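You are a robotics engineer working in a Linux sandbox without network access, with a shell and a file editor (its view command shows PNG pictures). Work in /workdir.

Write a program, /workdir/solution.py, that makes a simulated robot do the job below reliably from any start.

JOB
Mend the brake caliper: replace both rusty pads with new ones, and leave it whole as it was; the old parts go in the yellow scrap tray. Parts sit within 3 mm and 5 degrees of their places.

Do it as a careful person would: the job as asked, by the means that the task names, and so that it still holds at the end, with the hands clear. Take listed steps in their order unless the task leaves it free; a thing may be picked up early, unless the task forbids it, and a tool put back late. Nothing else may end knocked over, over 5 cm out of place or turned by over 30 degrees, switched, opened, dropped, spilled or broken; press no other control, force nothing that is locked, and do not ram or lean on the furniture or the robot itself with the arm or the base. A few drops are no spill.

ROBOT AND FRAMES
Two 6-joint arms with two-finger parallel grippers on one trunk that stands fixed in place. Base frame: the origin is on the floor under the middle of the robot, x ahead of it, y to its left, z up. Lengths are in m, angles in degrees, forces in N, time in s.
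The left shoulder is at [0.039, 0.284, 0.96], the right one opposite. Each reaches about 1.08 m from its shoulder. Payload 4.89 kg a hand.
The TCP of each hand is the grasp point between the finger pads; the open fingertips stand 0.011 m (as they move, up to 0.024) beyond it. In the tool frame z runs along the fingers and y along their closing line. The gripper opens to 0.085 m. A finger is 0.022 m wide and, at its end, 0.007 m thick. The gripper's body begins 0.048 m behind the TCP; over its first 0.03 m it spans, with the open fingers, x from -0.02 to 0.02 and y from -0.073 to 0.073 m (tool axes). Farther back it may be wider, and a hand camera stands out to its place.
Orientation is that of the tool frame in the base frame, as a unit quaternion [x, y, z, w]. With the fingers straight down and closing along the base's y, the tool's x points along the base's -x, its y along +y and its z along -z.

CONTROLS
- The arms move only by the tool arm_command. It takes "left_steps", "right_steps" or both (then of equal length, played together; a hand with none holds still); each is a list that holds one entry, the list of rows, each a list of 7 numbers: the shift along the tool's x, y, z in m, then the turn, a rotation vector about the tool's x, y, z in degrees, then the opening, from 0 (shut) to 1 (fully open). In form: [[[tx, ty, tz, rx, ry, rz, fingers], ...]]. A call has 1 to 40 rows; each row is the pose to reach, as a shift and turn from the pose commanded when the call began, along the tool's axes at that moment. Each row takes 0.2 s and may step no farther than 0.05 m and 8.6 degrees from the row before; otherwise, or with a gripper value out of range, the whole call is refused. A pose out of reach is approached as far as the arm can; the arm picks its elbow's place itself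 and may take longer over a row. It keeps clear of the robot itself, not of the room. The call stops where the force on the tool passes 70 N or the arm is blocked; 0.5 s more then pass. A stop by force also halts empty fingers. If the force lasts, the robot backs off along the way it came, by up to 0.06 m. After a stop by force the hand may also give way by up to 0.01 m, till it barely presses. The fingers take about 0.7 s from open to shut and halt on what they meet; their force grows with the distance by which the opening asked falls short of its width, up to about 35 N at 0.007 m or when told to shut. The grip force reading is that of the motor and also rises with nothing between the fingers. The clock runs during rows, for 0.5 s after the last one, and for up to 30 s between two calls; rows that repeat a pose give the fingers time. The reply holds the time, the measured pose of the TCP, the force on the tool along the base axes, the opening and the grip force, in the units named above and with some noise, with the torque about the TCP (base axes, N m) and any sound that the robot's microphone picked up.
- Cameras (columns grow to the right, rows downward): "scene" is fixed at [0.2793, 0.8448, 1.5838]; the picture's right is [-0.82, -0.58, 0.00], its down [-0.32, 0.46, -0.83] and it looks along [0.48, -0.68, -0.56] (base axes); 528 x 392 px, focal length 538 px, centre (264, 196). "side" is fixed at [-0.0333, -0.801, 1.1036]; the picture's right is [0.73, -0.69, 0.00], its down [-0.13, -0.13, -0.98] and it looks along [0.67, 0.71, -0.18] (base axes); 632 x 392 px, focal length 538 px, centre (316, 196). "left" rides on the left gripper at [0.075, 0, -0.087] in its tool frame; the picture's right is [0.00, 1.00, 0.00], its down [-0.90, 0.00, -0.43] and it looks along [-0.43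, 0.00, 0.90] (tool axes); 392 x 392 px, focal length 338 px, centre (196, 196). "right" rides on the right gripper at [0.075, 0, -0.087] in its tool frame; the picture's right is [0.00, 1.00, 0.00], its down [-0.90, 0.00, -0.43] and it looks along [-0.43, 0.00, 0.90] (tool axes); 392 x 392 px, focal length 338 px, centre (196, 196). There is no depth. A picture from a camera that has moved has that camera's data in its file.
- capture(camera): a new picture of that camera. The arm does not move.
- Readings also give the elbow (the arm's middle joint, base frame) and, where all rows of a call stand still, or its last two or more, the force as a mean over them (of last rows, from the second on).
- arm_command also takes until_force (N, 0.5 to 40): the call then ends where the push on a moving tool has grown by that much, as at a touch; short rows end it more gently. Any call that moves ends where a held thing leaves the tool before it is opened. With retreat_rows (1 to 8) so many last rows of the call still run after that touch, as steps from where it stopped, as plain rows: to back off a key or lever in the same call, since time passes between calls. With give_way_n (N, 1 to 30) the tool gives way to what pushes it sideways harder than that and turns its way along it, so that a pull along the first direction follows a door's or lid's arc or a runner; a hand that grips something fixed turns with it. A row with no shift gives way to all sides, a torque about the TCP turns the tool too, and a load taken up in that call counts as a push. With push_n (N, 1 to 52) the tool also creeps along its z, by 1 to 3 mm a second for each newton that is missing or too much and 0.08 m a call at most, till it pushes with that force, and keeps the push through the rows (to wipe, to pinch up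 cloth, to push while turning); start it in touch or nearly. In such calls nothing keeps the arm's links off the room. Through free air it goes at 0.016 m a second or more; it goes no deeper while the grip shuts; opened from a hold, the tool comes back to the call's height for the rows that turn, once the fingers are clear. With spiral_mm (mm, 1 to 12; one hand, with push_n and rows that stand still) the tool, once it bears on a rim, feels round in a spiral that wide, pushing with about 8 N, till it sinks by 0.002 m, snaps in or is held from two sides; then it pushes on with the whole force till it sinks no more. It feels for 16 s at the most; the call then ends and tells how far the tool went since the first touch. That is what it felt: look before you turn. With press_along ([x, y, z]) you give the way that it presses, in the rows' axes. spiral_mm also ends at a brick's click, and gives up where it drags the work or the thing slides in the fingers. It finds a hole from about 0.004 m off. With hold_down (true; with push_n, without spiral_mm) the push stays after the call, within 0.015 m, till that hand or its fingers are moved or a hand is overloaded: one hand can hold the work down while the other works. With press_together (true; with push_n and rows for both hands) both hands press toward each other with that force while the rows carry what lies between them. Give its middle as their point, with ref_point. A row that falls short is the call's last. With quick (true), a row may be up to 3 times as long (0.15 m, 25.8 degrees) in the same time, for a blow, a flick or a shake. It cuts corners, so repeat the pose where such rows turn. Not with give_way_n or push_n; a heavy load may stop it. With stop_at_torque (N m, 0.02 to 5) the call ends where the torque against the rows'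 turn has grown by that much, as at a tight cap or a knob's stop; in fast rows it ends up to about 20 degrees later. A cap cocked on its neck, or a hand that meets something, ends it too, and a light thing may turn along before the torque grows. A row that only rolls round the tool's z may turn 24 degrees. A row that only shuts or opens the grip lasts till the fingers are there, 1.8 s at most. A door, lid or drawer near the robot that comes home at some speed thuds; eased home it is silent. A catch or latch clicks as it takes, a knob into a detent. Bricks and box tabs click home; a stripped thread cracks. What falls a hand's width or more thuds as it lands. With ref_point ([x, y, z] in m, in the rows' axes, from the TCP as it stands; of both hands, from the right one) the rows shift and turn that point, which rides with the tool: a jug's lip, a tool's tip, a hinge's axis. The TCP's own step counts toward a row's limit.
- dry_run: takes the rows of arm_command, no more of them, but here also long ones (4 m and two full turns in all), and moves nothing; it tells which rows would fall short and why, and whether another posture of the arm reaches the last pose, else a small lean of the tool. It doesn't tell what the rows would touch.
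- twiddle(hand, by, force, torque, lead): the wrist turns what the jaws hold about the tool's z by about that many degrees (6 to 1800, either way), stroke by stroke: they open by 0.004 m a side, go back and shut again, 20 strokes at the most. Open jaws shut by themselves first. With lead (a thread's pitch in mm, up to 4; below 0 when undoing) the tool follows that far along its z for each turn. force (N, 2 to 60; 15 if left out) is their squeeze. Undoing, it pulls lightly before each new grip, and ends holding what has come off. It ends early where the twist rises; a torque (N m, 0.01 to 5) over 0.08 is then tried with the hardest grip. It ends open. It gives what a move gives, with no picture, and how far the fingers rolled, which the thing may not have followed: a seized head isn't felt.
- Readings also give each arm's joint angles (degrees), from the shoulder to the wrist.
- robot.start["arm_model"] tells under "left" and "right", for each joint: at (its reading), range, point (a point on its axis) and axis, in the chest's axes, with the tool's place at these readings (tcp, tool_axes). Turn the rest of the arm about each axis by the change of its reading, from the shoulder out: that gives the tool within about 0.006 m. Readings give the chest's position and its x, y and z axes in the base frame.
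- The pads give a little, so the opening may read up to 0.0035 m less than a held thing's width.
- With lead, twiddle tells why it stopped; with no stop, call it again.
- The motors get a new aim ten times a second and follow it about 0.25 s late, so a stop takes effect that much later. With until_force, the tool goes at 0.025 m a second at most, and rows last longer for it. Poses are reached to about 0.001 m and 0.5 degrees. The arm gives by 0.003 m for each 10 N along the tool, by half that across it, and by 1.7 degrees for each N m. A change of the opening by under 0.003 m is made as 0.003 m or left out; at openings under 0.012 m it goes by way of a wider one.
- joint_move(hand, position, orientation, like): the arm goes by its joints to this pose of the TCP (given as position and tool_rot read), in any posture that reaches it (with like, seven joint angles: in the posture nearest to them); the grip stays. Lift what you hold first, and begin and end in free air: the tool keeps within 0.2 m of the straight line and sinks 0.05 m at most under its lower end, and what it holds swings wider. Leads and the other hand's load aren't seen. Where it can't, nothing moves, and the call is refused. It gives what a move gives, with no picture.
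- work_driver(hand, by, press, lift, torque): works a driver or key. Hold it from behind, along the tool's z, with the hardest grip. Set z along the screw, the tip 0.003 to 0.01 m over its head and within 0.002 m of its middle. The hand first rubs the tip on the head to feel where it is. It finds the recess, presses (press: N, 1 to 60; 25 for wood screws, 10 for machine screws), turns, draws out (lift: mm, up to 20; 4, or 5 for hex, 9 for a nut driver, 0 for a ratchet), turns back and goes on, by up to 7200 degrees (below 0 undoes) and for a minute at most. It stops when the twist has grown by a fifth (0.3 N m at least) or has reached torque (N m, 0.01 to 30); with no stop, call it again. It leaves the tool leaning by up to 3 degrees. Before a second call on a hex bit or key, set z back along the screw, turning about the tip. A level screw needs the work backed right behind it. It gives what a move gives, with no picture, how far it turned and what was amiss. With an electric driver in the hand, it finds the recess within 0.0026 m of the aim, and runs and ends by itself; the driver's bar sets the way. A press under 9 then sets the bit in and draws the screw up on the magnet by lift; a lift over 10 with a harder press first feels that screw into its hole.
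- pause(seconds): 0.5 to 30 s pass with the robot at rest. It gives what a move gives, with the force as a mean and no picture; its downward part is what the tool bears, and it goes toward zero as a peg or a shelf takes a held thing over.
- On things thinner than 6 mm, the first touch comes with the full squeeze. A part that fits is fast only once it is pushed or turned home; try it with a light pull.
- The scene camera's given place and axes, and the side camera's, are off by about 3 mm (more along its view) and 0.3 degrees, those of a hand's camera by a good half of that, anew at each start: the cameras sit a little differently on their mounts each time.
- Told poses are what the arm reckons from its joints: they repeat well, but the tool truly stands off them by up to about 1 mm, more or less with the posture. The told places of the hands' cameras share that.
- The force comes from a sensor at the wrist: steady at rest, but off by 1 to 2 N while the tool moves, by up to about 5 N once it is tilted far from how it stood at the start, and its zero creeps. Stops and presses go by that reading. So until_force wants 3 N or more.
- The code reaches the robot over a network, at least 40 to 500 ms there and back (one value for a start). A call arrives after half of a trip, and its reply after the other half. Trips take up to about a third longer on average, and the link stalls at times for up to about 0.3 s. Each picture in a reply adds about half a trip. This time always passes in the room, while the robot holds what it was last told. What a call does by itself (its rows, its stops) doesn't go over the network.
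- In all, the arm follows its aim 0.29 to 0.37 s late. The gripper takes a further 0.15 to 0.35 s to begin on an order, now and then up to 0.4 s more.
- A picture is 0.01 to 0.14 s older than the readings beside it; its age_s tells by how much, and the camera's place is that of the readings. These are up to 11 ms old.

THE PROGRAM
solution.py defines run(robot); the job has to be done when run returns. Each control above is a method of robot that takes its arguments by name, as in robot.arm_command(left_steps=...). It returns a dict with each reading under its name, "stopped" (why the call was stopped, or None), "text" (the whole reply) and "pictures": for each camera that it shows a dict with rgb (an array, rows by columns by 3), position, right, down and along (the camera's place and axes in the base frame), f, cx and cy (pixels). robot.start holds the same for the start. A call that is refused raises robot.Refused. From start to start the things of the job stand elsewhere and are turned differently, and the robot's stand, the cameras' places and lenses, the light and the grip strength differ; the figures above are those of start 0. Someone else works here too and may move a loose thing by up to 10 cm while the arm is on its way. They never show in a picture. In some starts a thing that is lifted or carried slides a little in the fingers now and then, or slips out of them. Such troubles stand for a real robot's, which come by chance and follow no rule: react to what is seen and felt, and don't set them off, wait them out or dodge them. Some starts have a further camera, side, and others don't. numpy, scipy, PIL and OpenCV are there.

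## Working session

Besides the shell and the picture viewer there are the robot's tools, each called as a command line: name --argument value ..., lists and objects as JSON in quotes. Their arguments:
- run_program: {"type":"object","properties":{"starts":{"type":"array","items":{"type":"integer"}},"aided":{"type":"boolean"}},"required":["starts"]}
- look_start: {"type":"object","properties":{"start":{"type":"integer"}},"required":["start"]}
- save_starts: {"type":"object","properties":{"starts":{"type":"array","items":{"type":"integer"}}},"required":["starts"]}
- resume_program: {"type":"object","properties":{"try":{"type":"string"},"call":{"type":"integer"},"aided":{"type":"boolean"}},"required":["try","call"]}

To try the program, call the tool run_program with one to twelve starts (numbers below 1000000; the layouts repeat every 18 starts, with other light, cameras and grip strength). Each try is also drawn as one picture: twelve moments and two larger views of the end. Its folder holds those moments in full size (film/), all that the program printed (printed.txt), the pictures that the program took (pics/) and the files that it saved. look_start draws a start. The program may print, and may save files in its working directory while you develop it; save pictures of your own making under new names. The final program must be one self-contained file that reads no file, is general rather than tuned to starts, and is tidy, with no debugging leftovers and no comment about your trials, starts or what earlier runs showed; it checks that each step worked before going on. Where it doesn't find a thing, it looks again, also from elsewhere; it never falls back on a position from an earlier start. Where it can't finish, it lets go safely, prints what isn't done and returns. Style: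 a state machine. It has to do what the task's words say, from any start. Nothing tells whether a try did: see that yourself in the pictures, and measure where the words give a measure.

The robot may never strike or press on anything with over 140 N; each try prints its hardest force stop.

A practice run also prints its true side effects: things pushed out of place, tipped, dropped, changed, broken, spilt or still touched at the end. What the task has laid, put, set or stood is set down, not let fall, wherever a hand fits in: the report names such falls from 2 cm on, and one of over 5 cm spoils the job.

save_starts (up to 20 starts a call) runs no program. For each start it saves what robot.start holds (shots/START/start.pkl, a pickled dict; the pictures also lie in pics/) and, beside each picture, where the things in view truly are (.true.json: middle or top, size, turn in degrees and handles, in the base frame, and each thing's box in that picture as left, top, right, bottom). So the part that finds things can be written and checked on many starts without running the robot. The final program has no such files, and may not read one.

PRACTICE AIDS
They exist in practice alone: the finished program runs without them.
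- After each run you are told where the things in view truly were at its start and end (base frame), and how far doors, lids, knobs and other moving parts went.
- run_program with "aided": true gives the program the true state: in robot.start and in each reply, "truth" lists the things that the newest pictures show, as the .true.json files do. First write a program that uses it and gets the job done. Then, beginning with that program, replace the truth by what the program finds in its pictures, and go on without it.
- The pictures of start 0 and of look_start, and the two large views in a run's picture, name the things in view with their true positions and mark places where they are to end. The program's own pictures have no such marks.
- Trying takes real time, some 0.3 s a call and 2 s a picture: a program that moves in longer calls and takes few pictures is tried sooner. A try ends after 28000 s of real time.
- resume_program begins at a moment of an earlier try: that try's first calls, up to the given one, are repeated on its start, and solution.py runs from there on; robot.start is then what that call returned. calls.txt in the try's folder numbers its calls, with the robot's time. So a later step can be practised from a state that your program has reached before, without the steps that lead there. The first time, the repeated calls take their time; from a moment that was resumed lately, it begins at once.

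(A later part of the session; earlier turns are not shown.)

```bash
cd /workdir; cat dev/src/35_search.py dev/src/40_robot.py dev/src/45_hand.py dev/src/50_world.py
```

```text
# ---------------------------------------------------------------- searching the table

CELL, MARGIN = 0.005, 50
GROUND = np.stack(np.meshgrid(np.arange(0.35, 1.35, CELL), np.arange(-0.7, 0.7, CELL), [0.0], indexing="ij"), -1)[:, :, 0]
LOOKALIKES = {"brass": ("yellow", "wood"), "new brass": ("brass",), "rust": ("red", "wood"), "wood": ("yellow", "brass")}

# Stations along a pin (mm), and how far to either side of each the background shows.
SHAFT_STATIONS, HEAD_STATIONS = np.array([20, 30, 40, 50, 60, 70, 80, 92]), np.array([-6, 0, 6, -16, 17])
SHAFT_ACROSS, HEAD_ACROSS = np.array([-6.5, 6.5, -1.4, 0, 1.4]), np.array([-11, 11, -4, 4])
# Points of a pad (mm): on its rim, on its face, and just beside it.
PAD_RIM, PAD_FACE, PAD_BESIDE = (np.array([(x, y * s, z) for s in SIDES for y, z in points]) * MM for x, points in (
    (0, ((7, 52), (7, 65), (8, 78), (31, 49), (21, 59), (31, 60), (40, 8), (40, 25), (40, 42))),
    (3, ((10, 8), (28, 8), (10, 34), (28, 34))),
    (0, ((12, -6), (36, -6), (49, 4), (49, 24), (49, 44), (41, 55), (32, 69), (19, 70), (18, 82), (5, 88)))))


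def spread(points, count):
    """Some of the points, far from each other."""
    chosen = [0]
    distance = np.full(len(points), np.inf)
    while len(chosen) < min(count, len(points)):
        distance = np.minimum(distance, np.linalg.norm(points - points[chosen[-1]], axis=1))
        chosen.append(distance.argmax())
    return points[chosen]


def scattered(poses, count, freedom, pivot, random):
    """So many poses around each of some poses, off by about `freedom` (mm, degrees) along and about their own axes."""
    steps = random.normal(size=(len(poses) * count, 6)) * freedom
    changes = np.tile(np.eye(4), (len(steps), 1, 1))
    changes[:, :3, :3], changes[:, :3, 3] = Rotation.from_rotvec(steps[:, 3:], degrees=True).as_matrix(), steps[:, :3] * MM
    return np.repeat(poses @ pivot, count, axis=0) @ changes @ inverse(pivot)


def climb(score, poses, freedom, pivot, keep=60):
    """Improve the best of some poses by ever smaller random steps. Returns scores and poses, the best first."""
    random = np.random.default_rng(0)
    scores = np.concatenate([score(poses[k:k + 20000]) for k in range(0, len(poses), 20000)])
    order = np.argsort(-scores)[:100 * keep]
    cells = np.rint(np.hstack([(poses[order] @ pivot)[:, :3, 3] / 0.012, poses[order, :3, 0] * 3]))
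    best = order[np.sort(np.unique(cells, axis=0, return_index=True)[1])[:keep]]
    scores, poses = scores[best], poses[best]
    for size in np.geomspace(1, 0.1, 12):
        trials = scattered(poses, 50, size * np.asarray(freedom), pivot, random)
        results = score(trials)
        winners = results.reshape(-1, 50).argmax(1) + 50 * np.arange(len(poses))
        better = results[winners] > scores
        scores[better], poses[better] = results[winners[better]], trials[winners[better]]
    order = np.argsort(-scores)
    return scores[order], poses[order]


class Evidence:
    """Where, above the table, several views agree on something that no known thing accounts for."""

    def __init__(self, views, known):
        self.views, self.known, self.layers, self.scenery = views, known, {}, {}
        for view in views:
            pixels = np.stack(np.meshgrid(*[np.arange(1.5, n, 3) for n in view.size]), -1)
            depth, colour = cast([*known, *view.robot], view.origin, view.rays(pixels.reshape(-1, 2)))
            self.scenery[view] = np.minimum(depth, 9).astype(np.float32).reshape(pixels.shape[:2]), colour.reshape(pixels.shape[:2])

    @functools.cache
    def explained(self, view, colours):
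        return cv2.dilate(np.isin(self.scenery[view][1], colours).astype(np.float32), np.ones((3, 3)))

    def in_sight(self, view, points, colours):
        """The pixels of some points, and how far each is neither hidden nor in front of a known thing of some colours."""
        pixels = view.project(points)
        open_to_view = view.sample(self.scenery[view][0], pixels / 3) > (points - view.origin) @ view.pose[:3, 2] - 0.01
        return pixels, view.covers(pixels) * open_to_view * (1 - view.sample(self.explained(view, colours), pixels / 3))

    def layer(self, colour, height):
        key = colour, round(height / CELL)
        if key not in self.layers:
            votes, voters = np.zeros(GROUND.shape[:2]), 0.4
            for view in [view for view in self.views if colour in TINTS or colour in view.maps]:
                pixels, seen = self.in_sight(view, GROUND + Z * key[1] * CELL, (colour, *LOOKALIKES.get(colour, ())))
                votes, voters = votes + seen * view.sample(view.map(colour), pixels), voters + seen
            self.layers[key] = np.pad((votes / voters).astype(np.float32), MARGIN)
        return self.layers[key]

    def peaks(self, colour, heights, size, count):
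        """The places where a patch of a colour, about `size` m across, is likeliest."""
        patch, around = (np.array([cv2.GaussianBlur(self.layer(colour, height), (0, 0), size / CELL * blur) for height in heights])
                         for blur in (0.25, 0.8))
        volume = (patch - around)[:, MARGIN:-MARGIN, MARGIN:-MARGIN]
        points = GROUND + Z * np.reshape(heights, (-1, 1, 1, 1))
        found = []
        for _ in range(count):
            found.append(points.reshape(-1, 3)[volume.argmax()])
            volume[np.linalg.norm(points - found[-1], axis=-1) < size / 2] = 0
        return found

    def candidates(self, body, yaws, count):
        """The likeliest poses for a body, given as it stands at x = y = 0, once it is turned and shifted."""
        probes = []
        for tint in sorted({s.colour for s in body.solids} & set(TINTS)):
            solids = [s for s in body.solids if s.colour == tint]
            points = np.concatenate([s.centre + 0.8 * (s.points - s.centre) for s in solids])
            points = spread(apply(body.pose, points), 24)
            middle = points.mean(0)
            around = spread(points, 8) - middle
            around = middle + around + unit(around * (1, 1, 0)) * 0.025
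            probes += [(tint, p, 1 / len(points)) for p in points] + [(tint, p, -0.4 / len(around)) for p in around]
        rows, columns = GROUND.shape[:2]
        scores = np.zeros((len(yaws), rows, columns), np.float32)
        for score, yaw in zip(scores, yaws):
            spin = turn(Z, yaw)[:2, :2]
            for tint, point, weight in probes:
                i, j = MARGIN + np.rint(spin @ point[:2] / CELL).astype(int)
                score += weight * self.layer(tint, point[2])[i:i + rows, j:j + columns]
        found = []
        for _ in range(count):
            k, i, j = np.unravel_index(scores.argmax(), scores.shape)
            found.append(upright(GROUND[i, j], yaws[k]) @ body.pose)
            alike = np.abs((np.asarray(yaws) - yaws[k] + 180) % 360 - 180) < 35
            scores[alike, max(0, i - 5):i + 6, max(0, j - 5):j + 6] = -1
        return found

    def relief(self):
        """The height of the known things' tops, with four samples for each cell of the ground."""
        ground, eye = cv2.resize(GROUND, None, fx=2, fy=2), GROUND.mean((0, 1)) + 100 * Z
        depth = cast(self.known, eye, ground.reshape(-1, 3) - eye)[0].reshape(ground.shape[:2])
        return (eye[2] * (1 - np.minimum(depth, 1))).astype(np.float32)

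    def pin_rests(self, poses):
        """How nearly a pin at each pose bears on something, both behind and before its centre of mass (0 to 1)."""
        stations = np.arange(-8, 101, 3)
        points = poses[:, None, :3, 3] + poses[:, None, :3, 0] * stations[:, None] * MM
        below = View.sample(self.relief, (points - GROUND[0, 0])[..., 1::-1] * 2 / CELL + 1)
        gaps = (points[..., 2] - below) / MM - np.where(stations < 10, 6.8, 2.5)
        return 1 / (1 + (gaps[:, stations < 20].min(1) ** 2 + gaps[:, stations > 20].min(1) ** 2) / 16)

    def streak(self, view, poses, stations, across, lookalikes):
        """At stations along pins: how far each is in sight, its colours, how much they stand out, and how new they are."""
        heads, axes = poses[:, None, :3, 3], poses[:, None, :3, 0]
        centres = heads + axes * stations[:, None] * MM
        sideways = unit(np.cross(axes, heads - view.origin))
        pixels = view.project(centres[:, :, None] + sideways[:, :, None] * across[:, None] * MM)
        colours, new = (view.sample(image, pixels.reshape(len(poses), -1, 2)).reshape(*pixels.shape[:3], -1)
                        for image in (view.rgb, view.maps.get("new", np.ones((1, 1), np.float32))))
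        beside, on = colours[:, :, :2], colours[:, :, 2:]
        contrast = np.abs(on[:, :, None] - beside[:, :, :, None]).max(-1).min(2) / (beside.mean((2, 3))[..., None] + 30)
        return self.in_sight(view, centres, lookalikes)[1], on, contrast, new[:, :, 2:].mean((2, 3))

    def pin_score(self, poses):
        """How well each pose fits a new brass stub and a thin line that both stand out from what is beside them."""
        sums, weights = np.zeros((3, len(poses))), np.zeros((3, len(poses)))
        on_head = np.abs(HEAD_STATIONS) < 10
        for view in self.views:
            seen, colours, contrast, new = self.streak(view, poses, HEAD_STATIONS, HEAD_ACROSS, ("brass",))
            sums[0] += (seen * (np.tanh(6 * contrast) * likeness(colours, "brass")).mean(2)) @ np.where(on_head, 1, -0.6)
            sums[1] += (seen * (1 - new)) @ on_head
            weights[:2] += np.outer((1, "new" in view.maps), seen @ on_head)
            seen, _, contrast, new = self.streak(view, poses, SHAFT_STATIONS, SHAFT_ACROSS, ("lining",))
            sums[2] += (seen * np.tanh(6 * contrast.mean(2)) * (0.3 + 0.7 * new)).sum(1)
            weights[2] += seen.sum(1)
        head, old, shaft = sums / (weights + np.array([[1.5], [1], [4]]))
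        return head * (1 - old) * shaft * (0.6 + 0.4 * self.pin_rests(poses))

    def pad_score(self, poses, colour):
        """How well each pose puts a pad's colour where it shows, and not on its lining or beside it."""
        probes = np.concatenate([PAD_RIM, PAD_FACE, PAD_BESIDE])
        points = (poses[:, :3, :3] @ probes.T + poses[:, :3, 3:]).transpose(0, 2, 1)
        total, weight = 0.0, len(PAD_RIM) / 2
        for view in self.views:
            pixels, seen = self.in_sight(view, points, (colour,))
            facing = (poses[:, :3, 0] * unit(view.origin - poses[:, :3, 3])).sum(1)
            rim, face, beside = (part.sum(1) for part in np.split(
                seen * view.sample(view.map(colour), pixels), np.cumsum([len(PAD_RIM), len(PAD_FACE)]), axis=1))
            total += rim + face * (1 - 2 * ramp(facing, 0, 0.4)) * (facing > 0) - beside * ramp(np.abs(facing), 0, 0.4)
            weight += seen[:, :len(PAD_RIM)].sum(1)
        return total / weight


# ---------------------------------------------------------------- the robot's shape and reach

WIDEST = 85.2
UPPER_ARM, FOREARM, ARM_OFFSET, WRIST_OFFSET, WRIST_TO_TCP = 0.425, 0.392, 0.134, 0.1, 0.242
STRETCH = 0.806
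FINGERS_DOWN = turn(Y, 180)


def fingertip(gap):
    """How far the fingertips stand beyond the TCP (mm) at an opening (mm)."""
    return np.interp(gap, (0, 24, 40, 55, 70, WIDEST), (24.3, 24.2, 23.0, 20.6, 16.8, 11.0))


def fingers(gap, exact=False):
    """The fingers as a hand camera sees them."""
    tip, half = fingertip(gap), gap / 2
    face = [(t * w, tip - back) for t in SIDES for w, back in ((8.3, 0), (10.9, 3.4), (10.9, 37.2))]
    return [solid for s in SIDES for solid in (
        Solid("rubber", [(x, s * y, z) for x, z in face for y in (half, half + 1.5)], exact),
        Solid("rubber", [(x, s * y, z) for x, z in face for y in (half + 1.5, half + 7.5)], False),
        Solid("rubber", [(t * x, s * (half + y), tip - back) for t in SIDES for x, y, back in
                         ((8, 7, 8), (12, 15, 25), (16, 1, 37), (20, 28, 45), (22, 1, 62), (22, 62 - half / 2, 95))], False))]


def beads(first, last, count):
    first = np.asarray(first, float)
    return first + np.outer(np.arange(count) / (count - 1), last - first)


@functools.lru_cache(maxsize=None)
def hand_balls(gap):
    """Balls (x, y, z, radius) that cover the gripper and its camera, in the tool's frame."""
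    tip, half = fingertip(gap), gap / 2
    balls = [[(0, 0, -90, 38), (0, 0, -120, 40), (0, 0, -150, 42)], beads((35, 0, -125, 14), (85, 0, -105, 14), 4),
             [(84, -8, -103, 22), (84, 8, -103, 22), (-42, 0, -112, 20)]]
    for s in SIDES:
        balls += [beads((x, s * (half + 3.5), tip - 3.5, 3.5), (x, s * (half + 3.5), tip - 34, 3.5), 6) for x in (-7.4, 0, 7.4)]
        balls += [[(x, s * (half + y), tip - 2, 2) for x in (-9, 9) for y in (2, 5)]]
        for x in (-6, 6):
            balls += [beads((x, s * (half + 7), tip - 17, 5), (x, s * (half + 12), tip - 46, 10), 4),
                      beads((x, s * (half + 20), tip - 52, 11), (x, s * (52 + gap / 9), -78, 13), 4),
                      beads((1.4 * x, s * (half + 10), tip - 54, 11), (1.4 * x, s * 15, -75, 12), 3)]
    return np.concatenate(balls) * MM


def placed(balls, pose):
    return np.column_stack([apply(pose, balls[:, :3]), balls[:, 3]])


def posture(base, pose):
    """The stretch of an arm (m), the roll of its wrist (degrees) and balls that cover it."""
    inward = -np.sign(base[1])
    wrist = pose[:3, 3] - WRIST_TO_TCP * pose[:3, 2]
    to = wrist - base
    bearing = np.arctan2(to[1], to[0]) - inward * np.arcsin(min(1, ARM_OFFSET / np.hypot(to[0], to[1])))
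    ahead, across = np.array([[np.cos(bearing), np.sin(bearing), 0], [-np.sin(bearing), np.cos(bearing), 0]])
    link = unit(np.cross(pose[:3, 2], across))
    offset = inward * ARM_OFFSET * across
    end = wrist - WRIST_OFFSET * link - offset
    stretch = np.linalg.norm(end - base)
    roll = np.degrees(np.arctan2(pose[:3, 1] @ link, -pose[:3, 0] @ link))
    rise = np.arctan2(end[2] - base[2], (end - base) @ ahead) + np.arccos(
        np.clip((UPPER_ARM ** 2 + stretch ** 2 - FOREARM ** 2) / (2 * UPPER_ARM * stretch), -1, 1))
    elbow = base + UPPER_ARM * (np.cos(rise) * ahead + np.sin(rise) * Z)
    links = [(base + offset, elbow + offset, 0.062, 6), (elbow, end, 0.047, 10), (end - 0.2 * offset, end + offset, 0.046, 4),
             (end + offset - 0.025 * link, wrist, 0.046, 4), (wrist - 0.025 * pose[:3, 2], wrist + 0.07 * pose[:3, 2], 0.045, 3)]
    return stretch, roll, np.concatenate([beads((*a, r), (*b, r), n) for a, b, r, n in links])


class Hand:
    """One arm with its gripper and camera. The camera's true place is taken from where it sees the fingers."""

    def __init__(self, robot, readings, name):
        self.robot, self.readings, self.name = robot, readings, name
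        chest = frame(readings["chest position"], np.transpose(readings["chest axes"]))
        self.base = apply(chest, readings["arm_model"][name]["point"][0])
        self.side = np.sign(self.base[1])
        self.home = frame(self.base + (0.39, -0.04 * self.side, 0.16)) @ FINGERS_DOWN
        self.opening = self.gap
        picture = readings["pictures"][name]
        self.first_pictures = [picture["rgb"]]
        self.told_mount = inverse(self.pose) @ camera_pose(picture)
        seen, support = fit(Body(fingers(self.gap, exact=True), np.eye(4)), [View(picture, self.told_mount)], [],
                            (2, 2, 2, 0.2, 0.2, 0.2), self.told_mount, (12, 6, 3, 2))
        self.mount = inverse(seen.pose) @ self.told_mount if support > 0.4 else self.told_mount

    @property
    def pose(self):
        axes = Rotation.from_quat(self.readings[self.name + "_tool_rot"]).as_matrix()
        return frame(self.readings[self.name + "_position"], axes)

    @property
    def gap(self):
        return self.readings[self.name + "_finger_gap"] / MM

    @property
    def force(self):
        return np.array(self.readings[self.name + "_wrist_force"])

    def move(self, *waypoints, step=40, opening=None, settle=2, **options):
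        """Go straight from pose to pose in rows of `step` mm. Tells why the robot stopped, if it did."""
        self.opening = self.opening if opening is None else opening
        start = self.pose
        poses = route([start, *waypoints], step, min(8.0, step / 4 + 1))
        poses += [poses[-1] if poses else start] * settle
        for first in range(0, len(poses), 40):
            shifts = [inverse(start) @ pose for pose in poses[first:first + 40]]
            rows = [[*map(float, s[:3, 3]), *map(float, rotation_vector(s)), min(1.0, self.opening / 85)] for s in shifts]
            self.readings.update(self.robot.arm_command(**{self.name + "_steps": [rows]}, **options))
            if self.readings["stopped"]:
                return self.readings["stopped"]
            start = start @ shifts[-1]
        return None

    def look(self):
        picture = self.robot.capture(camera=self.name)["pictures"][self.name]
        tool = camera_pose(picture) @ inverse(self.told_mount)
        self.first_pictures = [*self.first_pictures, picture["rgb"]][:3]
        return View(picture, tool @ self.mount, [Body(fingers(self.gap), tool)], white_balance(self.first_pictures))


# ---------------------------------------------------------------- what is where

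class Thing(Body):
    """A body that rides on a host (another thing or a hand), or stands alone. Without an offset it is lost."""

    def __init__(self, name, solids):
        self.name, self.solids, self.host, self.offset = name, solids, None, None

    @property
    def pose(self):
        return self.offset if self.host is None else self.host.pose @ self.offset

    @property
    def known(self):
        return self.offset is not None and (not isinstance(self.host, Thing) or self.host.known)

    def put(self, pose, host=None):
        self.host, self.offset = host, rigid(pose if host is None else inverse(host.pose) @ pose)

    def lose(self):
        self.host = self.offset = None


class Pin(Thing):
    width, opening, middle, stances = 14, 28, shift(20), [PIN_LYING]
    balls = np.concatenate([beads((-4, 0, 0, 7), (4, 0, 0, 7), 2), beads((14, 0, 0, 3), (99, 0, 0, 3), 12)]) * MM

    def takes_up(self, seat):
        return np.linalg.norm((seat - self.offset)[1:3, 3]) < 12 * MM

    def play(self, world):
        """How far it may be off where it rests."""
        return {world.caliper: (3, 0.4, 0.4, 0, 0, 0), world.rest: (3, 1.5, 1, 0, 0.5, 1),
                world.table: (4, 4, 0, 0, 0, 4)}.get(self.host, (3, 3, 0.3, 0, 0.3, 2))


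class Pad(Thing):
    width, opening, middle = 24, 38, shift(z=35)
    balls = np.array([(3, y, z, 8) for y in np.linspace(-35, 35, 7) for z in (8, 23, 38)]
                     + [(0, y, 57, 6) for y in (-29, 0, 29)] + [(0, y, 76, 6) for y in (-6, 6)]) * MM

    @property
    def stances(self):
        """Lying on its back and on its lining."""
        return [frame(Z * height) @ turn(Y, angle) @ inverse(self.middle)
                for height, angle in ((0.0024, -90), (self.solids[-1].high[0], 90))]

    def takes_up(self, seat):
        return np.linalg.norm((seat - self.offset)[:2, 3]) < 15 * MM

    def play(self, world):
        """How far it may be off where it rests."""
        return {world.caliper: (1.5, 1.5, 2, 1, 2, 1), world.rack: (3, 3, 2, 0.5, 2, 2),
                world.table: (0.5, 8, 8, 8, 0.3, 0.3)}.get(self.host, (3, 8, 8, 8, 3, 3))


class World:
    def __init__(self):
        self.table = Body(TABLE, shift(z=740))
        self.caliper, self.tray, self.rack = Thing("caliper", CALIPER), Thing("tray", TRAY), Thing("pad rack", RACK)
        self.leaflet, self.rest = Thing("leaflet", LEAFLET), Thing("pin rest", REST)
        self.fixtures = [self.caliper, self.tray, self.rack, self.leaflet, self.rest]
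        self.pins = [Pin("pin", PIN) for _ in PIN_SEATS]
        self.old_pads = [Pad("rusty pad", OLD_PAD) for _ in PAD_SEATS]
        self.new_pads = [Pad("new pad", NEW_PAD) for _ in RACK_SEATS]
        self.parts = self.pins + self.old_pads + self.new_pads
        for parts, host, seats in ((self.pins, self.caliper, PIN_SEATS), (self.old_pads, self.caliper, PAD_SEATS),
                                   (self.new_pads, self.rack, RACK_SEATS)):
            for part, seat in zip(parts, seats):
                part.host, part.offset = host, seat

    def things(self, *without):
        return [t for t in self.fixtures + self.parts if t.known and t not in without]

    def riders(self, host):
        return [part for part in self.parts if part.host is host]

    def load(self, hand):
        return next(iter(self.riders(hand)), None)

    def free(self, host, seats, without=None):
        """The poses of those seats of a thing that no part takes up."""
        riders = [part for part in self.riders(host) if part is not without]
        return [host.pose @ seat for seat in seats if not any(part.takes_up(seat) for part in riders)] if host.known else []

    def assembly(self, thing):
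        """A thing's solids with those of the parts that sit in it."""
        return thing.solids + [Solid(s.colour, apply(part.offset, s.points) / MM, s.exact)
                               for part in self.riders(thing) for s in part.solids]

    def seated(self, part):
        """Whether a part sits in the caliper as it should."""
        if part.host is not self.caliper:
            return False
        if isinstance(part, Pin):
            return self.standing_out(part) < 1.5
        return any(distance < 2.8 and angle < 4.5 for distance, angle in
                   (apart(seat @ part.middle, part.offset @ part.middle) for seat in PAD_SEATS))

    def standing_out(self, pin):
        """How far a pin is from being home (mm)."""
        return (PIN_SEATS[0] - inverse(self.caliper.pose) @ pin.pose)[0, 3] / MM

    def in_tray(self, pose):
        return (np.abs(apply(inverse(self.tray.pose), pose[:3, 3]) / MM - (0, 0, 10)) < (55, 118, 25)).all()

    def flat(self, part, pose):
        """The nearest pose in which a part lies flat on the table."""
        stance = max(part.stances, key=lambda stance: stance[2, :3] @ pose[2, :3])
        level = np.abs(stance[2, :3]).argmin()
        lying = turn(Z, heading(pose[:, level]) - heading(stance[:, level])) @ stance
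        by = (pose @ part.middle - lying @ part.middle)[:3, 3]
        return moved(lying, (*by[:2], self.table.place[2]))

    def come_to_rest(self, part, pose):
        """Note a part that is in no seat: it lies flat on the table, in the tray, or on something else."""
        distance, angle = apart(self.flat(part, pose) @ part.middle, pose @ part.middle)
        if self.in_tray(pose @ part.middle):
            part.put(pose, self.tray)
        elif distance < 5 and angle < 6:
            part.put(self.flat(part, pose), self.table)
        else:
            part.put(pose)

    def laid(self, pad, leaning):
        """How a pad that leans with its foot on the tray's floor will lie."""
        stance = pad.stances[int(leaning[2, 0] < 0)]
        place = upright((*leaning[:2, 3], self.tray.place[2] + 0.004), heading(leaning[:, 2]) - heading(stance[:, 2]))
        return place @ moved(stance, stance[:3, 2] * pad.middle[2, 3])
```

```bash
cd /workdir; cat dev/src/60_plan.py dev/src/70_eyes.py
```

```text
# ---------------------------------------------------------------- choosing grips, places and paths

def tool_pose(tip, tilt, gap):
    """The tool with its fingertips at `tip` (mm), pointing down and by `tilt` towards x."""
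    return shift(*tip) @ turn(Y, -tilt) @ FINGERS_DOWN @ shift(z=-fingertip(gap))


def pin_grip(tilt, along, depth):
    return tool_pose((along, 0, -depth), tilt, Pin.width)


def edge_grip(tilt, depth):
    """On the edges of a pad's tab, just clear of its ears, with the fingertips `depth` mm past the plate's middle."""
    tool = tool_pose((0, 0, 0), tilt, Pad.width)
    rim = np.concatenate([beads(a, b, 30) for a, b in itertools.combinations(apply(tool, fingers(Pad.width)[0].points), 2)]) / MM
    along = depth - rim[:, 0].max()
    return shift(along, 0, 65 - rim[rim[:, 0] + along > -3.5, 2].min()) @ tool


# (cost, tool pose in the part's frame). Firm grips put a part into the caliper; rough ones get it up from anywhere.
FIRM_GRIPS = {
    Pin: [(abs(tilt - 30) / 30 + (7 - depth) / 4, pin_grip(tilt, along, depth))
          for tilt in (20, 25, 30, 37, 45) for along, depth in ((-2.5, 7), (-2.5, 5), (2, 3), (2, 1.5), (2, 0))],
    Pad: [(abs(tilt - 25) / 40, turn(Z, side) @ tool_pose(
        (5 * np.sin(np.radians(2 * tilt)), 0, 64.7 + 11 * abs(np.sin(np.radians(tilt)))), tilt, Pad.width))
        for side in (0, 180) for tilt in (-15, 0, 12, 20, 28, 35, 42, 48, 54)]}
ROUGH_GRIPS = {
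    Pin: [(1 + abs(tilt) / 60 + (7 - depth) / 4, pin_grip(tilt, 1, depth) @ turn(Z, spin))
          for tilt in (0, -15, 15, -30, 30, -45, 45) for depth in (6, 3, 1, -0.5) for spin in (0, 180)],
    Pad: [(1 + abs(tilt - 80) / 40 + (11 - depth) / 8, turn(Z, side) @ edge_grip(tilt, depth) @ turn(Z, spin))
          for side in (0, 180) for tilt in (50, 62, 75, 90, 105, 118, 130) for depth in (10.5, 5, 1.2) for spin in (0, 180)]}


def fingertip_push(grip):
    """The tool as in a grip on a pin, but with the front of its shut fingertips against the end of the head."""
    points = apply(grip, fingers(0)[0].points)
    front = points[points[:, 0].argmax()]
    return moved(grip, (PIN[0].low[0] - front[0], 0, MM - front[2]))


def backed(tool, mm=30):
    """Where the tool waits before it goes in to grip."""
    return raised(tool @ shift(z=-mm), mm / 2)


class Way:
    """Poses that a part goes through, from where it rests to the free air. They go along with their host."""

    def __init__(self, cost, *poses, host=None):
        self.cost, self.host = cost, host
        self.leads_on = lambda: True
        self.offsets = np.array(poses) if host is None else inverse(host.pose) @ np.array(poses)

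    @property
    def poses(self):
        return self.offsets if self.host is None else self.host.pose @ self.offsets


def lifts(pose, mm, host=None, cost=0.0):
    return Way(cost, pose, raised(pose, mm), host=host)


def rolled(way, rolls=(0, -10, 10, -20, 20, -30, 30, -40, 40)):
    """The same way for a round part, gripped from further to either side."""
    return [Way(way.cost + (abs(roll) / 25) ** 2, *[pose @ turn(X, roll) for pose in way.poses], host=way.host) for roll in rolls]


class Planner:
    def __init__(self, world, hands):
        self.world, self.hands = world, hands

    def other(self, hand):
        return next(h for h in self.hands if h is not hand)

    def arm_balls(self, hand, tool, gap):
        loads = [placed(load.balls, tool @ load.offset) for load in self.world.riders(hand)]
        return np.concatenate([posture(hand.base, tool)[2], placed(hand_balls(round(gap)), tool), *loads])

    def room(self, hand, tool, gap, without=(), load=None, rival=None):
        """The least room (mm) that an arm and its load have at a pose; less than 0 where it can't be."""
        stretch, roll, arm = posture(hand.base, tool)
        if stretch > STRETCH or abs(roll) > 168:
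            return -np.inf
        bodies = [self.world.table, *self.world.things(*without)]
        balls = placed(hand_balls(round(gap)), tool)
        balls[balls[:, 3] > 0.015, 3] += 0.004
        balls = np.concatenate([balls, arm + (0, 0, 0, 0.012)] + ([] if load is None else [placed(load.balls, tool @ load.offset)]))
        least = clearance(balls, bodies)
        if rival is not None:
            least = min(least, (cdist(balls[:, :3], rival[:, :3]) - balls[:, 3:] - rival[:, 3]).min() - 0.012)
        return least / MM

    def strain(self, hand, tools, gap, without=(), rival=None, needed=0.8):
        """How awkward some tool poses are: infinite if one is out of reach or touches something."""
        postures = [posture(hand.base, tool) for tool in tools]
        stretch, roll = max(p[0] for p in postures), max(abs(p[1]) for p in postures)
        if stretch > STRETCH or roll > 168:
            return np.inf
        least = 5.0
        for tool in tools:
            least = min(least, self.room(hand, tool, gap, without, rival=rival))
            if least < needed:
                return np.inf
        return max(0, stretch - 0.775) * 25 + max(0, roll - 90) / 80 + max(0, 2.5 - least) / 3

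    def best_way(self, hand, part, grip, ways, limit=np.inf, needed=0.8):
        """The cheapest of some ways for a part in a given grip: (cost, way)."""
        best = limit, None
        for way in sorted(ways, key=lambda w: w.cost):
            if way.cost >= best[0]:
                break
            tools = [pose @ grip for pose in way.poses]
            cost = way.cost + self.strain(hand, [*tools, backed(tools[0])], part.opening, (part,), needed=needed)
            if cost < best[0] and way.leads_on():
                best = cost, way
        return best

    def transfer(self, part, grips, sources, targets, hands=None, needed=0.8):
        """The best (hand, grip, source, target) to take a part one way and put it down another, or None."""
        best, choice = np.inf, None
        for (cost, grip), hand in itertools.product(sorted(grips, key=lambda g: g[0]), hands or self.hands):
            taking, source = self.best_way(hand, part, grip, sources, best - cost, needed)
            if source:
                putting, target = self.best_way(hand, part, grip, targets, best - cost - taking)
                if target:
                    best, choice = cost + taking + putting, (hand, grip, source, target)
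        return choice

    def height(self, tool, gap, load):
        """How high above the table the lowest point of a hand and its load is (m)."""
        balls = np.concatenate([hand_balls(round(gap))] + ([placed(load.balls, load.offset)] if load else []))
        return (apply(tool, balls[:, :3])[:, 2] - balls[:, 3]).min() - self.world.table.place[2]

    def ways_up(self, part, pose):
        """Ways to lift a part from where it rests."""
        way = lifts(pose, 75 if part.host is self.world.caliper and isinstance(part, Pad) else 35)
        return rolled(way, (0, -12, 12, -25, 25)) if isinstance(part, Pin) else [way]

    def drawing(self, pose):
        """Ways out of the caliper for a pin that sits in it."""
        caliper = self.world.caliper
        seat = min((caliper.pose @ seat for seat in PIN_SEATS), key=lambda seat: apart(seat, pose)[0])
        return rolled(Way(0, *[seat @ shift(-out) for out in (0, 30, 75, 118)], host=caliper))

    def pin_seats(self, pin):
        """Ways for a pin from a good view of the caliper nearly into it."""
        caliper = self.world.caliper
        return [way for seat in self.world.free(caliper, PIN_SEATS, pin) for way in rolled(Way(
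            0, *[seat @ shift(-out, 0, up) for out, up in ((12, 0), (60, 0), (108, 0), (108, 40), (35, 50))], host=caliper))]

    def pad_seats(self, pad):
        caliper = self.world.caliper
        return [lifts(seat, 75, caliper, k / 2) for k, seat in enumerate(self.world.free(caliper, PAD_SEATS, pad))]

    def stands(self, part):
        """Ways onto the free seats of the pin rest or the pad rack."""
        world = self.world
        if isinstance(part, Pin):
            return [w for seat in world.free(world.rest, REST_SEATS, part) for w in rolled(lifts(seat, 70, world.rest), (0, -12, 12))]
        return [lifts(seat, 50, world.rack) for seat in world.free(world.rack, RACK_SEATS, part) if part in world.new_pads]

    def leads_on(self, part, pose):
        """Whether a part that lies on the table at a pose can be taken on from there."""
        if isinstance(part, Pin):
            return self.transfer(part, FIRM_GRIPS[Pin], [lifts(pose, 35)], self.pin_seats(part))
        onward = self.stands(part) if part in self.world.new_pads else self.scrap_places(part)
        return self.transfer(part, ROUGH_GRIPS[Pad], [lifts(pose, 35)], onward)

    def berths(self, part):
        """Where a part can be set aside: on its stand, or on the table amid the things that stand on it."""
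        world, others = self.world, self.world.things(part)
        ground = ConvexHull(np.concatenate([apply(t.pose, s.points)[:, :2] for t in others if t in world.fixtures for s in t.solids]))
        stances = part.stances
        if isinstance(part, Pad):
            stances = [max(stances, key=lambda stance: stance[2, :3] @ part.pose[2, :3])]
        ways = self.stands(part)
        for yaw, stance in itertools.product(range(0, 360, 30), stances):
            free = []
            for x, y in itertools.product(*[np.arange(a, b, 0.03) for a, b in zip(ground.min_bound, ground.max_bound)]):
                pose = upright((x, y, world.table.place[2]), yaw) @ stance
                balls = placed(part.balls, pose)
                if (balls[:, :2] @ ground.equations[:, :2].T + ground.equations[:, 2]).max() < -0.005 and clearance(balls, others) > 0.02:
                    free.append(pose)
            if free:
                for place in spread(np.array(free)[:, :3, 3], 12):
                    pose = frame(place, free[0][:3, :3])
                    leads_on = functools.cache(functools.partial(self.leads_on, part, pose))
                    for drop in (0.5, 3, 6):
                        ways.append(lifts(raised(pose, drop), 60, None, 3 + 5 * np.linalg.norm(place - world.caliper.place) + drop / 20))
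                        ways[-1].leads_on = leads_on
        return ways

    def scrap_places(self, pad):
        """Ways to lay a pad in the tray: its foot on the floor, leaning first by much and then by little."""
        tray, ways = self.world.tray, []
        for y, yaw, face, lean in itertools.product((-62, -48, 0, 48, 62), (0, 90, 180, 270), (0, 180), (15, 30, 45, 60)):
            foot = tray.pose @ shift(0, y, 7) @ turn(Z, yaw) @ shift(-41)
            flat, steep = (foot @ turn(Y, 90 - angle) @ turn(Z, face) for angle in (13, lean))
            crowd = clearance(placed(pad.balls, flat), [p for p in self.world.riders(tray) if p is not pad], 0.005)
            hinge = shift(z=72)
            low = moved(steep, (flat @ hinge - steep @ hinge)[:3, 3])
            ways.append(Way(lean / 40 + (y == 0) + 3 * (crowd < 0.003), low, steep, raised(steep, 70), host=tray))
        return ways

    def hold(self, hand, worker, tools, gap):
        """The best pose for shut fingertips to press the caliper down while the other hand goes through `tools`."""
        rival = np.concatenate([self.arm_balls(worker, tool, gap) for tool in tools])
        caliper, best, choice = self.world.caliper, np.inf, None
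        spots = [(x, 57.5 * s, 68) for s in SIDES for x in (0, -22, 22)] + [(x, 85 * s, 9) for s in SIDES for x in (0, -45)]
        for spot, swing, tilt, spin in itertools.product(spots, range(-60, 61, 20), (15, 28, 38, 46, 54), (0, 90, -90, 180)):
            place = apply(caliper.pose, np.array(spot) * MM)
            cost = abs(spot[0]) / 100 + abs(tilt - 28) / 60 + abs(swing) / 150 + abs(spin) / 400 + (spot[2] < 20) / 2
            if cost >= best:
                continue
            tool = upright(place, heading(place - hand.base) + swing) @ tool_pose((0, 0, 0), tilt, 0) @ turn(Z, spin)
            balls = placed(hand_balls(0), tool)
            lowest = balls[(balls[:, 2] - balls[:, 3]).argmin()]
            tool = moved(tool, place - lowest[:3] + Z * lowest[3])
            if self.strain(hand, [raised(tool, 35)], 0) < np.inf:
                room = self.room(hand, raised(tool, 6), 0), self.room(hand, raised(tool, 25), 0, rival=rival)
                cost += self.strain(hand, [raised(tool, 6)], 0, rival=rival) + max(0, 15 - room[1]) / 10
                if room[0] > 5 and cost < best:
                    best, choice = cost, tool
        return choice

    @staticmethod
    def within_reach(hand, tool):
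        inward = unit((hand.base - tool[:3, 3]) * (1, 1, 0))
        for _ in range(20):
            if posture(hand.base, tool)[0] > STRETCH - 0.005:
                tool = moved(tool, inward * 0.01)
        return tool

    def stops(self, hand, goal, level):
        """Poses that a path may go by: around its two ends, above them and between them."""
        ends = [hand.pose, goal]
        stops = [*ends, hand.home]
        for end in ends:
            back, aside = unit((hand.base - end[:3, 3]) * (1, 1, 0)), unit((end - self.other(hand).pose)[:3, 3] * (1, 1, 0))
            stops += [moved(end, unit(way) * far) for way in (Z, -end[:3, 2], Z + 2 * back, Z + 2 * aside) for far in (0.03, 0.09, 0.2)]
        between = (ends[0] + ends[1])[:3, 3] / 2
        ends.append(upright(between, heading(between - hand.base)) @ turn(Y, -20) @ FINGERS_DOWN)
        stops += [moved(end, Z * max(0, level + more - end[2, 3])) for end in ends for more in (0, 0.06, 0.15, 0.27)]
        return stops[:2] + [self.within_reach(hand, stop) for stop in stops[2:]]

    def path(self, hand, goal, gap):
        """Waypoints to a goal that keep over the things and clear of the other arm, or None."""
        load, other = self.world.load(hand), self.other(hand)
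        rival = self.arm_balls(other, other.pose, other.gap)
        level = self.world.table.place[2] + (0.2 if isinstance(load, Pad) else 0.16)
        stops = self.stops(hand, goal, level)
        tight = [(end, self.room(hand, end, gap, (load,), load, rival) - 1.5) for end in stops[:2]]

        def clear(a, b, margin, growth):
            poses = route([a, b], 15, 7)
            rolls = [posture(hand.base, pose)[1] for pose in (a, *poses)]
            return np.abs(np.diff(rolls)).max() < 40 and all(
                self.room(hand, pose, gap, (load,), load, rival)
                > min(margin, *[max(room, -60) + growth * apart(pose, end)[0] for end, room in tight]) for pose in poses[::-1])

        places = np.array(stops)[:, :3, 3]
        low = np.maximum(0, level - np.minimum.outer(places[:, 2], places[:, 2]))
        lengths = cdist(places, places) + 40 * low * cdist(places[:, :2], places[:, :2]) + 0.02
        lengths += [[apart(a, b)[1] * MM for b in stops] for a in stops]
        for margin, growth in ((15, 0.2), (8, 0.08), (3, 0.02)):
            costs, checked = lengths.copy(), set()
            while True:
                total, after = dijkstra(costs, indices=1, return_predecessors=True)
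                if np.isinf(total[0]):
                    break
                order = [0]
                while order[-1] != 1:
                    order.append(after[order[-1]])
                for a, b in set(zip(order, order[1:])) - checked:
                    if not clear(stops[a], stops[b], margin, growth):
                        costs[a, b] = costs[b, a] = np.inf
                        break
                    checked.add((a, b))
                else:
                    return [stops[k] for k in order[1:]]
        return None


# ---------------------------------------------------------------- measuring and finding things

STANDING = (4, 4, 2, 0.4, 0.4, 3)


class Eyes:
    """Keeps the world up to date from pictures."""

    def __init__(self, world, hands):
        self.world, self.hands = world, hands
        self.first_views = []

    def around(self, *without):
        return [thing for thing in self.world.things(*without) if thing.host not in self.hands]

    def look(self, hand):
        view = hand.look()
        view.robot += [Body(fingers(other.gap), other.pose) for other in self.hands if other is not hand]
        for load in self.world.riders(hand):
            self.measure_in_hand(load, hand, view)
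            view.robot.append(load.at(load.pose))
        return view

    def best_fit(self, solids, poses, views, others, freedom, reaches, anchor=np.eye(4)):
        """(quality, pose) of the best fit from several first guesses."""
        results = [(0.0, None)]
        for pose in poses:
            body, support = fit(Body(solids, pose), views, others, freedom, pose @ anchor, reaches)
            shown, pixels = presence(body, views, others)
            outlined = support if any(solid.exact for solid in solids) else 0.8
            results.append((shown * outlined * min(1, pixels / 60), body.pose))
            if results[-1][0] > 0.7:
                break
        return max(results, key=lambda result: result[0])

    def measure(self, thing, view):
        """Measure a thing anew from close by. False if it isn't about where it was."""
        world, others = self.world, self.around(thing)
        freedom, guesses = (STANDING if thing in world.fixtures else thing.play(world)), [thing.pose]
        if isinstance(thing, Pin) and thing.host not in (world.caliper, world.rest):
            seeds = scattered(thing.pose[None], 3000, freedom, thing.middle, np.random.default_rng(0))
            scores, poses = climb(Evidence([view], [world.table, *others]).pin_score, seeds, np.divide(freedom, 3), thing.middle, 6)
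            quality, pose = 2 * scores[0], poses[0]
        else:
            if isinstance(thing, Pin) and thing.host is world.caliper:
                guesses += [thing.pose @ shift(world.standing_out(thing) - out) for out in range(0, 66, 6)]
            elif isinstance(thing, Pin):
                guesses += [seat @ pose for seat in world.free(world.rest, REST_SEATS, thing) for pose in PIN_RESTING]
            quality, pose = max((self.best_fit(thing.solids, guesses, [view], others, freedom, reaches)
                                 for reaches in ((6, 3, 2), (14, 7, 3, 2))), key=lambda result: result[0])
        if quality > 0.3:
            thing.put(pose, thing.host)
        return quality > 0.3

    def measure_in_hand(self, part, hand, view):
        """A held part can only slide and swing between the fingers."""
        if isinstance(part, Pin):
            quality, pose = self.best_fit(PIN[:1], [part.pose], [view], self.around(), (0, 0, 1.5, 0, 0, 0), (12, 5, 2))
            if quality < 0.3:
                guesses = [part.pose @ shift(along) for along in (6, 12, -6)]
                quality, pose = self.best_fit(PIN[:1], guesses, [view], self.around(), (4, 0, 0.3, 0, 0, 0), (12, 5, 2))
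        else:
            pivot = shift(z=75)
            guesses = [part.pose @ shift(z=-down) @ pivot @ turn(Y, swing) @ inverse(pivot)
                       for swing in (0, -12, 12, -25, 25, -45, 45) for down in (0, 7)]
            quality, pose = self.best_fit(part.solids, guesses, [view], self.around(), (4, 0.7, 5, 1, 8, 1),
                                          (16, 8, 4, 2), pivot)
        if quality > 0.3:
            part.put(pose, hand)
        return quality > 0.3

    def locate(self, thing, views):
        """Search the table for a standing thing, together with the parts that sit in it."""
        solids, others = self.world.assembly(thing), self.around(thing, *self.world.riders(thing))
        yaws = heading(thing.pose[:, 0]) + np.arange(-60, 61, 6) if thing.known else np.arange(0, 360, 8)
        guesses = Evidence(views, others).candidates(Body(solids, self.world.table.pose), yaws, 4)
        freedom, reaches = (10, 10, 1, 0, 0, 10), (6, 4, 2)
        quality, pose = self.best_fit(solids, guesses, views, others, freedom, reaches)
        if thing.known:
            there, same = self.best_fit(solids, [thing.pose], views, others, freedom, reaches)
            if there > max(0.25, quality - 0.08):
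                quality, pose = there, same
        if quality > 0.25:
            thing.put(pose)
        return quality > 0.25

    def stray_pin(self, pin, views):
        """(quality, pose) of a pin that lies anywhere: from its brass head, or in the tray, where that doesn't stand out."""
        world, evidence = self.world, Evidence(views, [self.world.table, *self.around(pin)])
        heights = world.table.place[2] + np.arange(0.0075, 0.125, 0.005)
        heads = evidence.peaks("brass", heights, 0.016, 12) + evidence.peaks("new brass", heights, 0.016, 24)
        turns = np.array([turn(Z, yaw) @ turn(Y, dip) for yaw in range(0, 360, 3) for dip in (3, -6, 12, -16, 24, -30, 45)])
        floor = apply(world.tray.pose, np.array(list(itertools.product(range(-48, 49, 6), range(-108, 109, 6), [11.5]))) * MM)
        seeds = [np.array([frame(p) for p in places])[:, None] @ spins for places, spins in ((heads, turns), (floor, turns[::7]))]
        results = [climb(evidence.pin_score, poses.reshape(-1, 4, 4), (3, 2.5, 2.5, 0, 3, 3), np.eye(4), 40) for poses in seeds]
        scores, poses = max(results, key=lambda result: result[0][0])
        return 2 * scores[0], levelled(poses[0])

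    def stray_pad(self, pad, views):
        """(quality, pose) of a pad that lies anywhere, at any angle."""
        world, others, colour = self.world, self.around(pad), pad.solids[0].colour
        evidence, random = Evidence(views, others), np.random.default_rng(0)
        places = evidence.peaks(colour, world.table.place[2] + np.arange(0.005, 0.125, 0.01), 0.06, 6)
        anyhow = scattered(np.array([frame(p) for p in places]), 6000, (15, 15, 15, 180, 180, 180), np.eye(4), random) @ inverse(pad.middle)
        flat = [pose for stance in pad.stances for pose in evidence.candidates(
            Body(pad.solids, raised(world.table.pose, 2) @ stance), np.arange(0, 360, 12), 4)]
        guesses = []
        for seeds in (np.array(flat), anyhow):
            for pose in climb(lambda poses: evidence.pad_score(poses, colour), seeds, (5, 5, 5, 9, 9, 9), pad.middle)[1]:
                if len(guesses) < (4 if len(seeds) == len(flat) else 10) and all(sum(apart(pose, other)) > 20 for other in guesses):
                    guesses.append(pose)
        return max((self.best_fit(pad.solids, [pose], views, others, (6, 6, 6, 8, 8, 8), (5, 3, 2, 2), pad.middle)
                    for pose in guesses), key=lambda result: result[0])

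    def seek(self, part, views):
        """Search for a part in the seats that it fits, and then everywhere else."""
        world, others = self.world, self.around(part)
        if isinstance(part, Pin):
            places = [(world.rest, [seat @ pose for seat in world.free(world.rest, REST_SEATS) for pose in PIN_RESTING],
                       (4, 1, 0.5, 0, 0, 1)),
                      (world.caliper, [seat @ shift(-out) for seat in world.free(world.caliper, PIN_SEATS)
                                       for out in range(0, 90, 8)], (4, 0.5, 0.5, 0, 0, 0))]
        else:
            places = [(host, world.free(host, seats), (2, 1, 1, 0.5, 3, 1))
                      for host, seats in ((world.rack, RACK_SEATS), (world.caliper, PAD_SEATS))]
        quality, pose, host = max(((*self.best_fit(part.solids, poses, views, others, freedom, (5, 3, 2)), host)
                                   for host, poses, freedom in places), key=lambda result: result[0])
        if quality < 0.5:
            stray, where = (self.stray_pin if isinstance(part, Pin) else self.stray_pad)(part, views)
            if stray > max(0.3, quality + 0.1) and (quality < 0.3 or apart(pose, where)[0] > 6):
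                world.come_to_rest(part, where)
                return True
        if quality > 0.3:
            part.put(pose, host)
        return quality > 0.3

    def take_stock(self, views):
        """Find every thing in some views of the table. Returns one that the job needs and that isn't found, if any."""
        world = self.world
        for view, earlier in itertools.product(views, self.first_views):
            if sum(apart(view.pose, earlier.pose)) < 5:
                view.compare(earlier, world.table.place[2])
        self.first_views = self.first_views or list(views)
        for thing in world.fixtures:
            if not self.locate(thing, views) and thing in (world.caliper, world.tray, world.rack):
                return thing
        for part in self.around(*world.fixtures):
            shown, pixels = presence(part, views, self.around(part))
            if pixels > 80 and shown < 0.15:
                part.lose()
        return next((part for part in world.parts if not part.known and not self.seek(part, views)), None)
```

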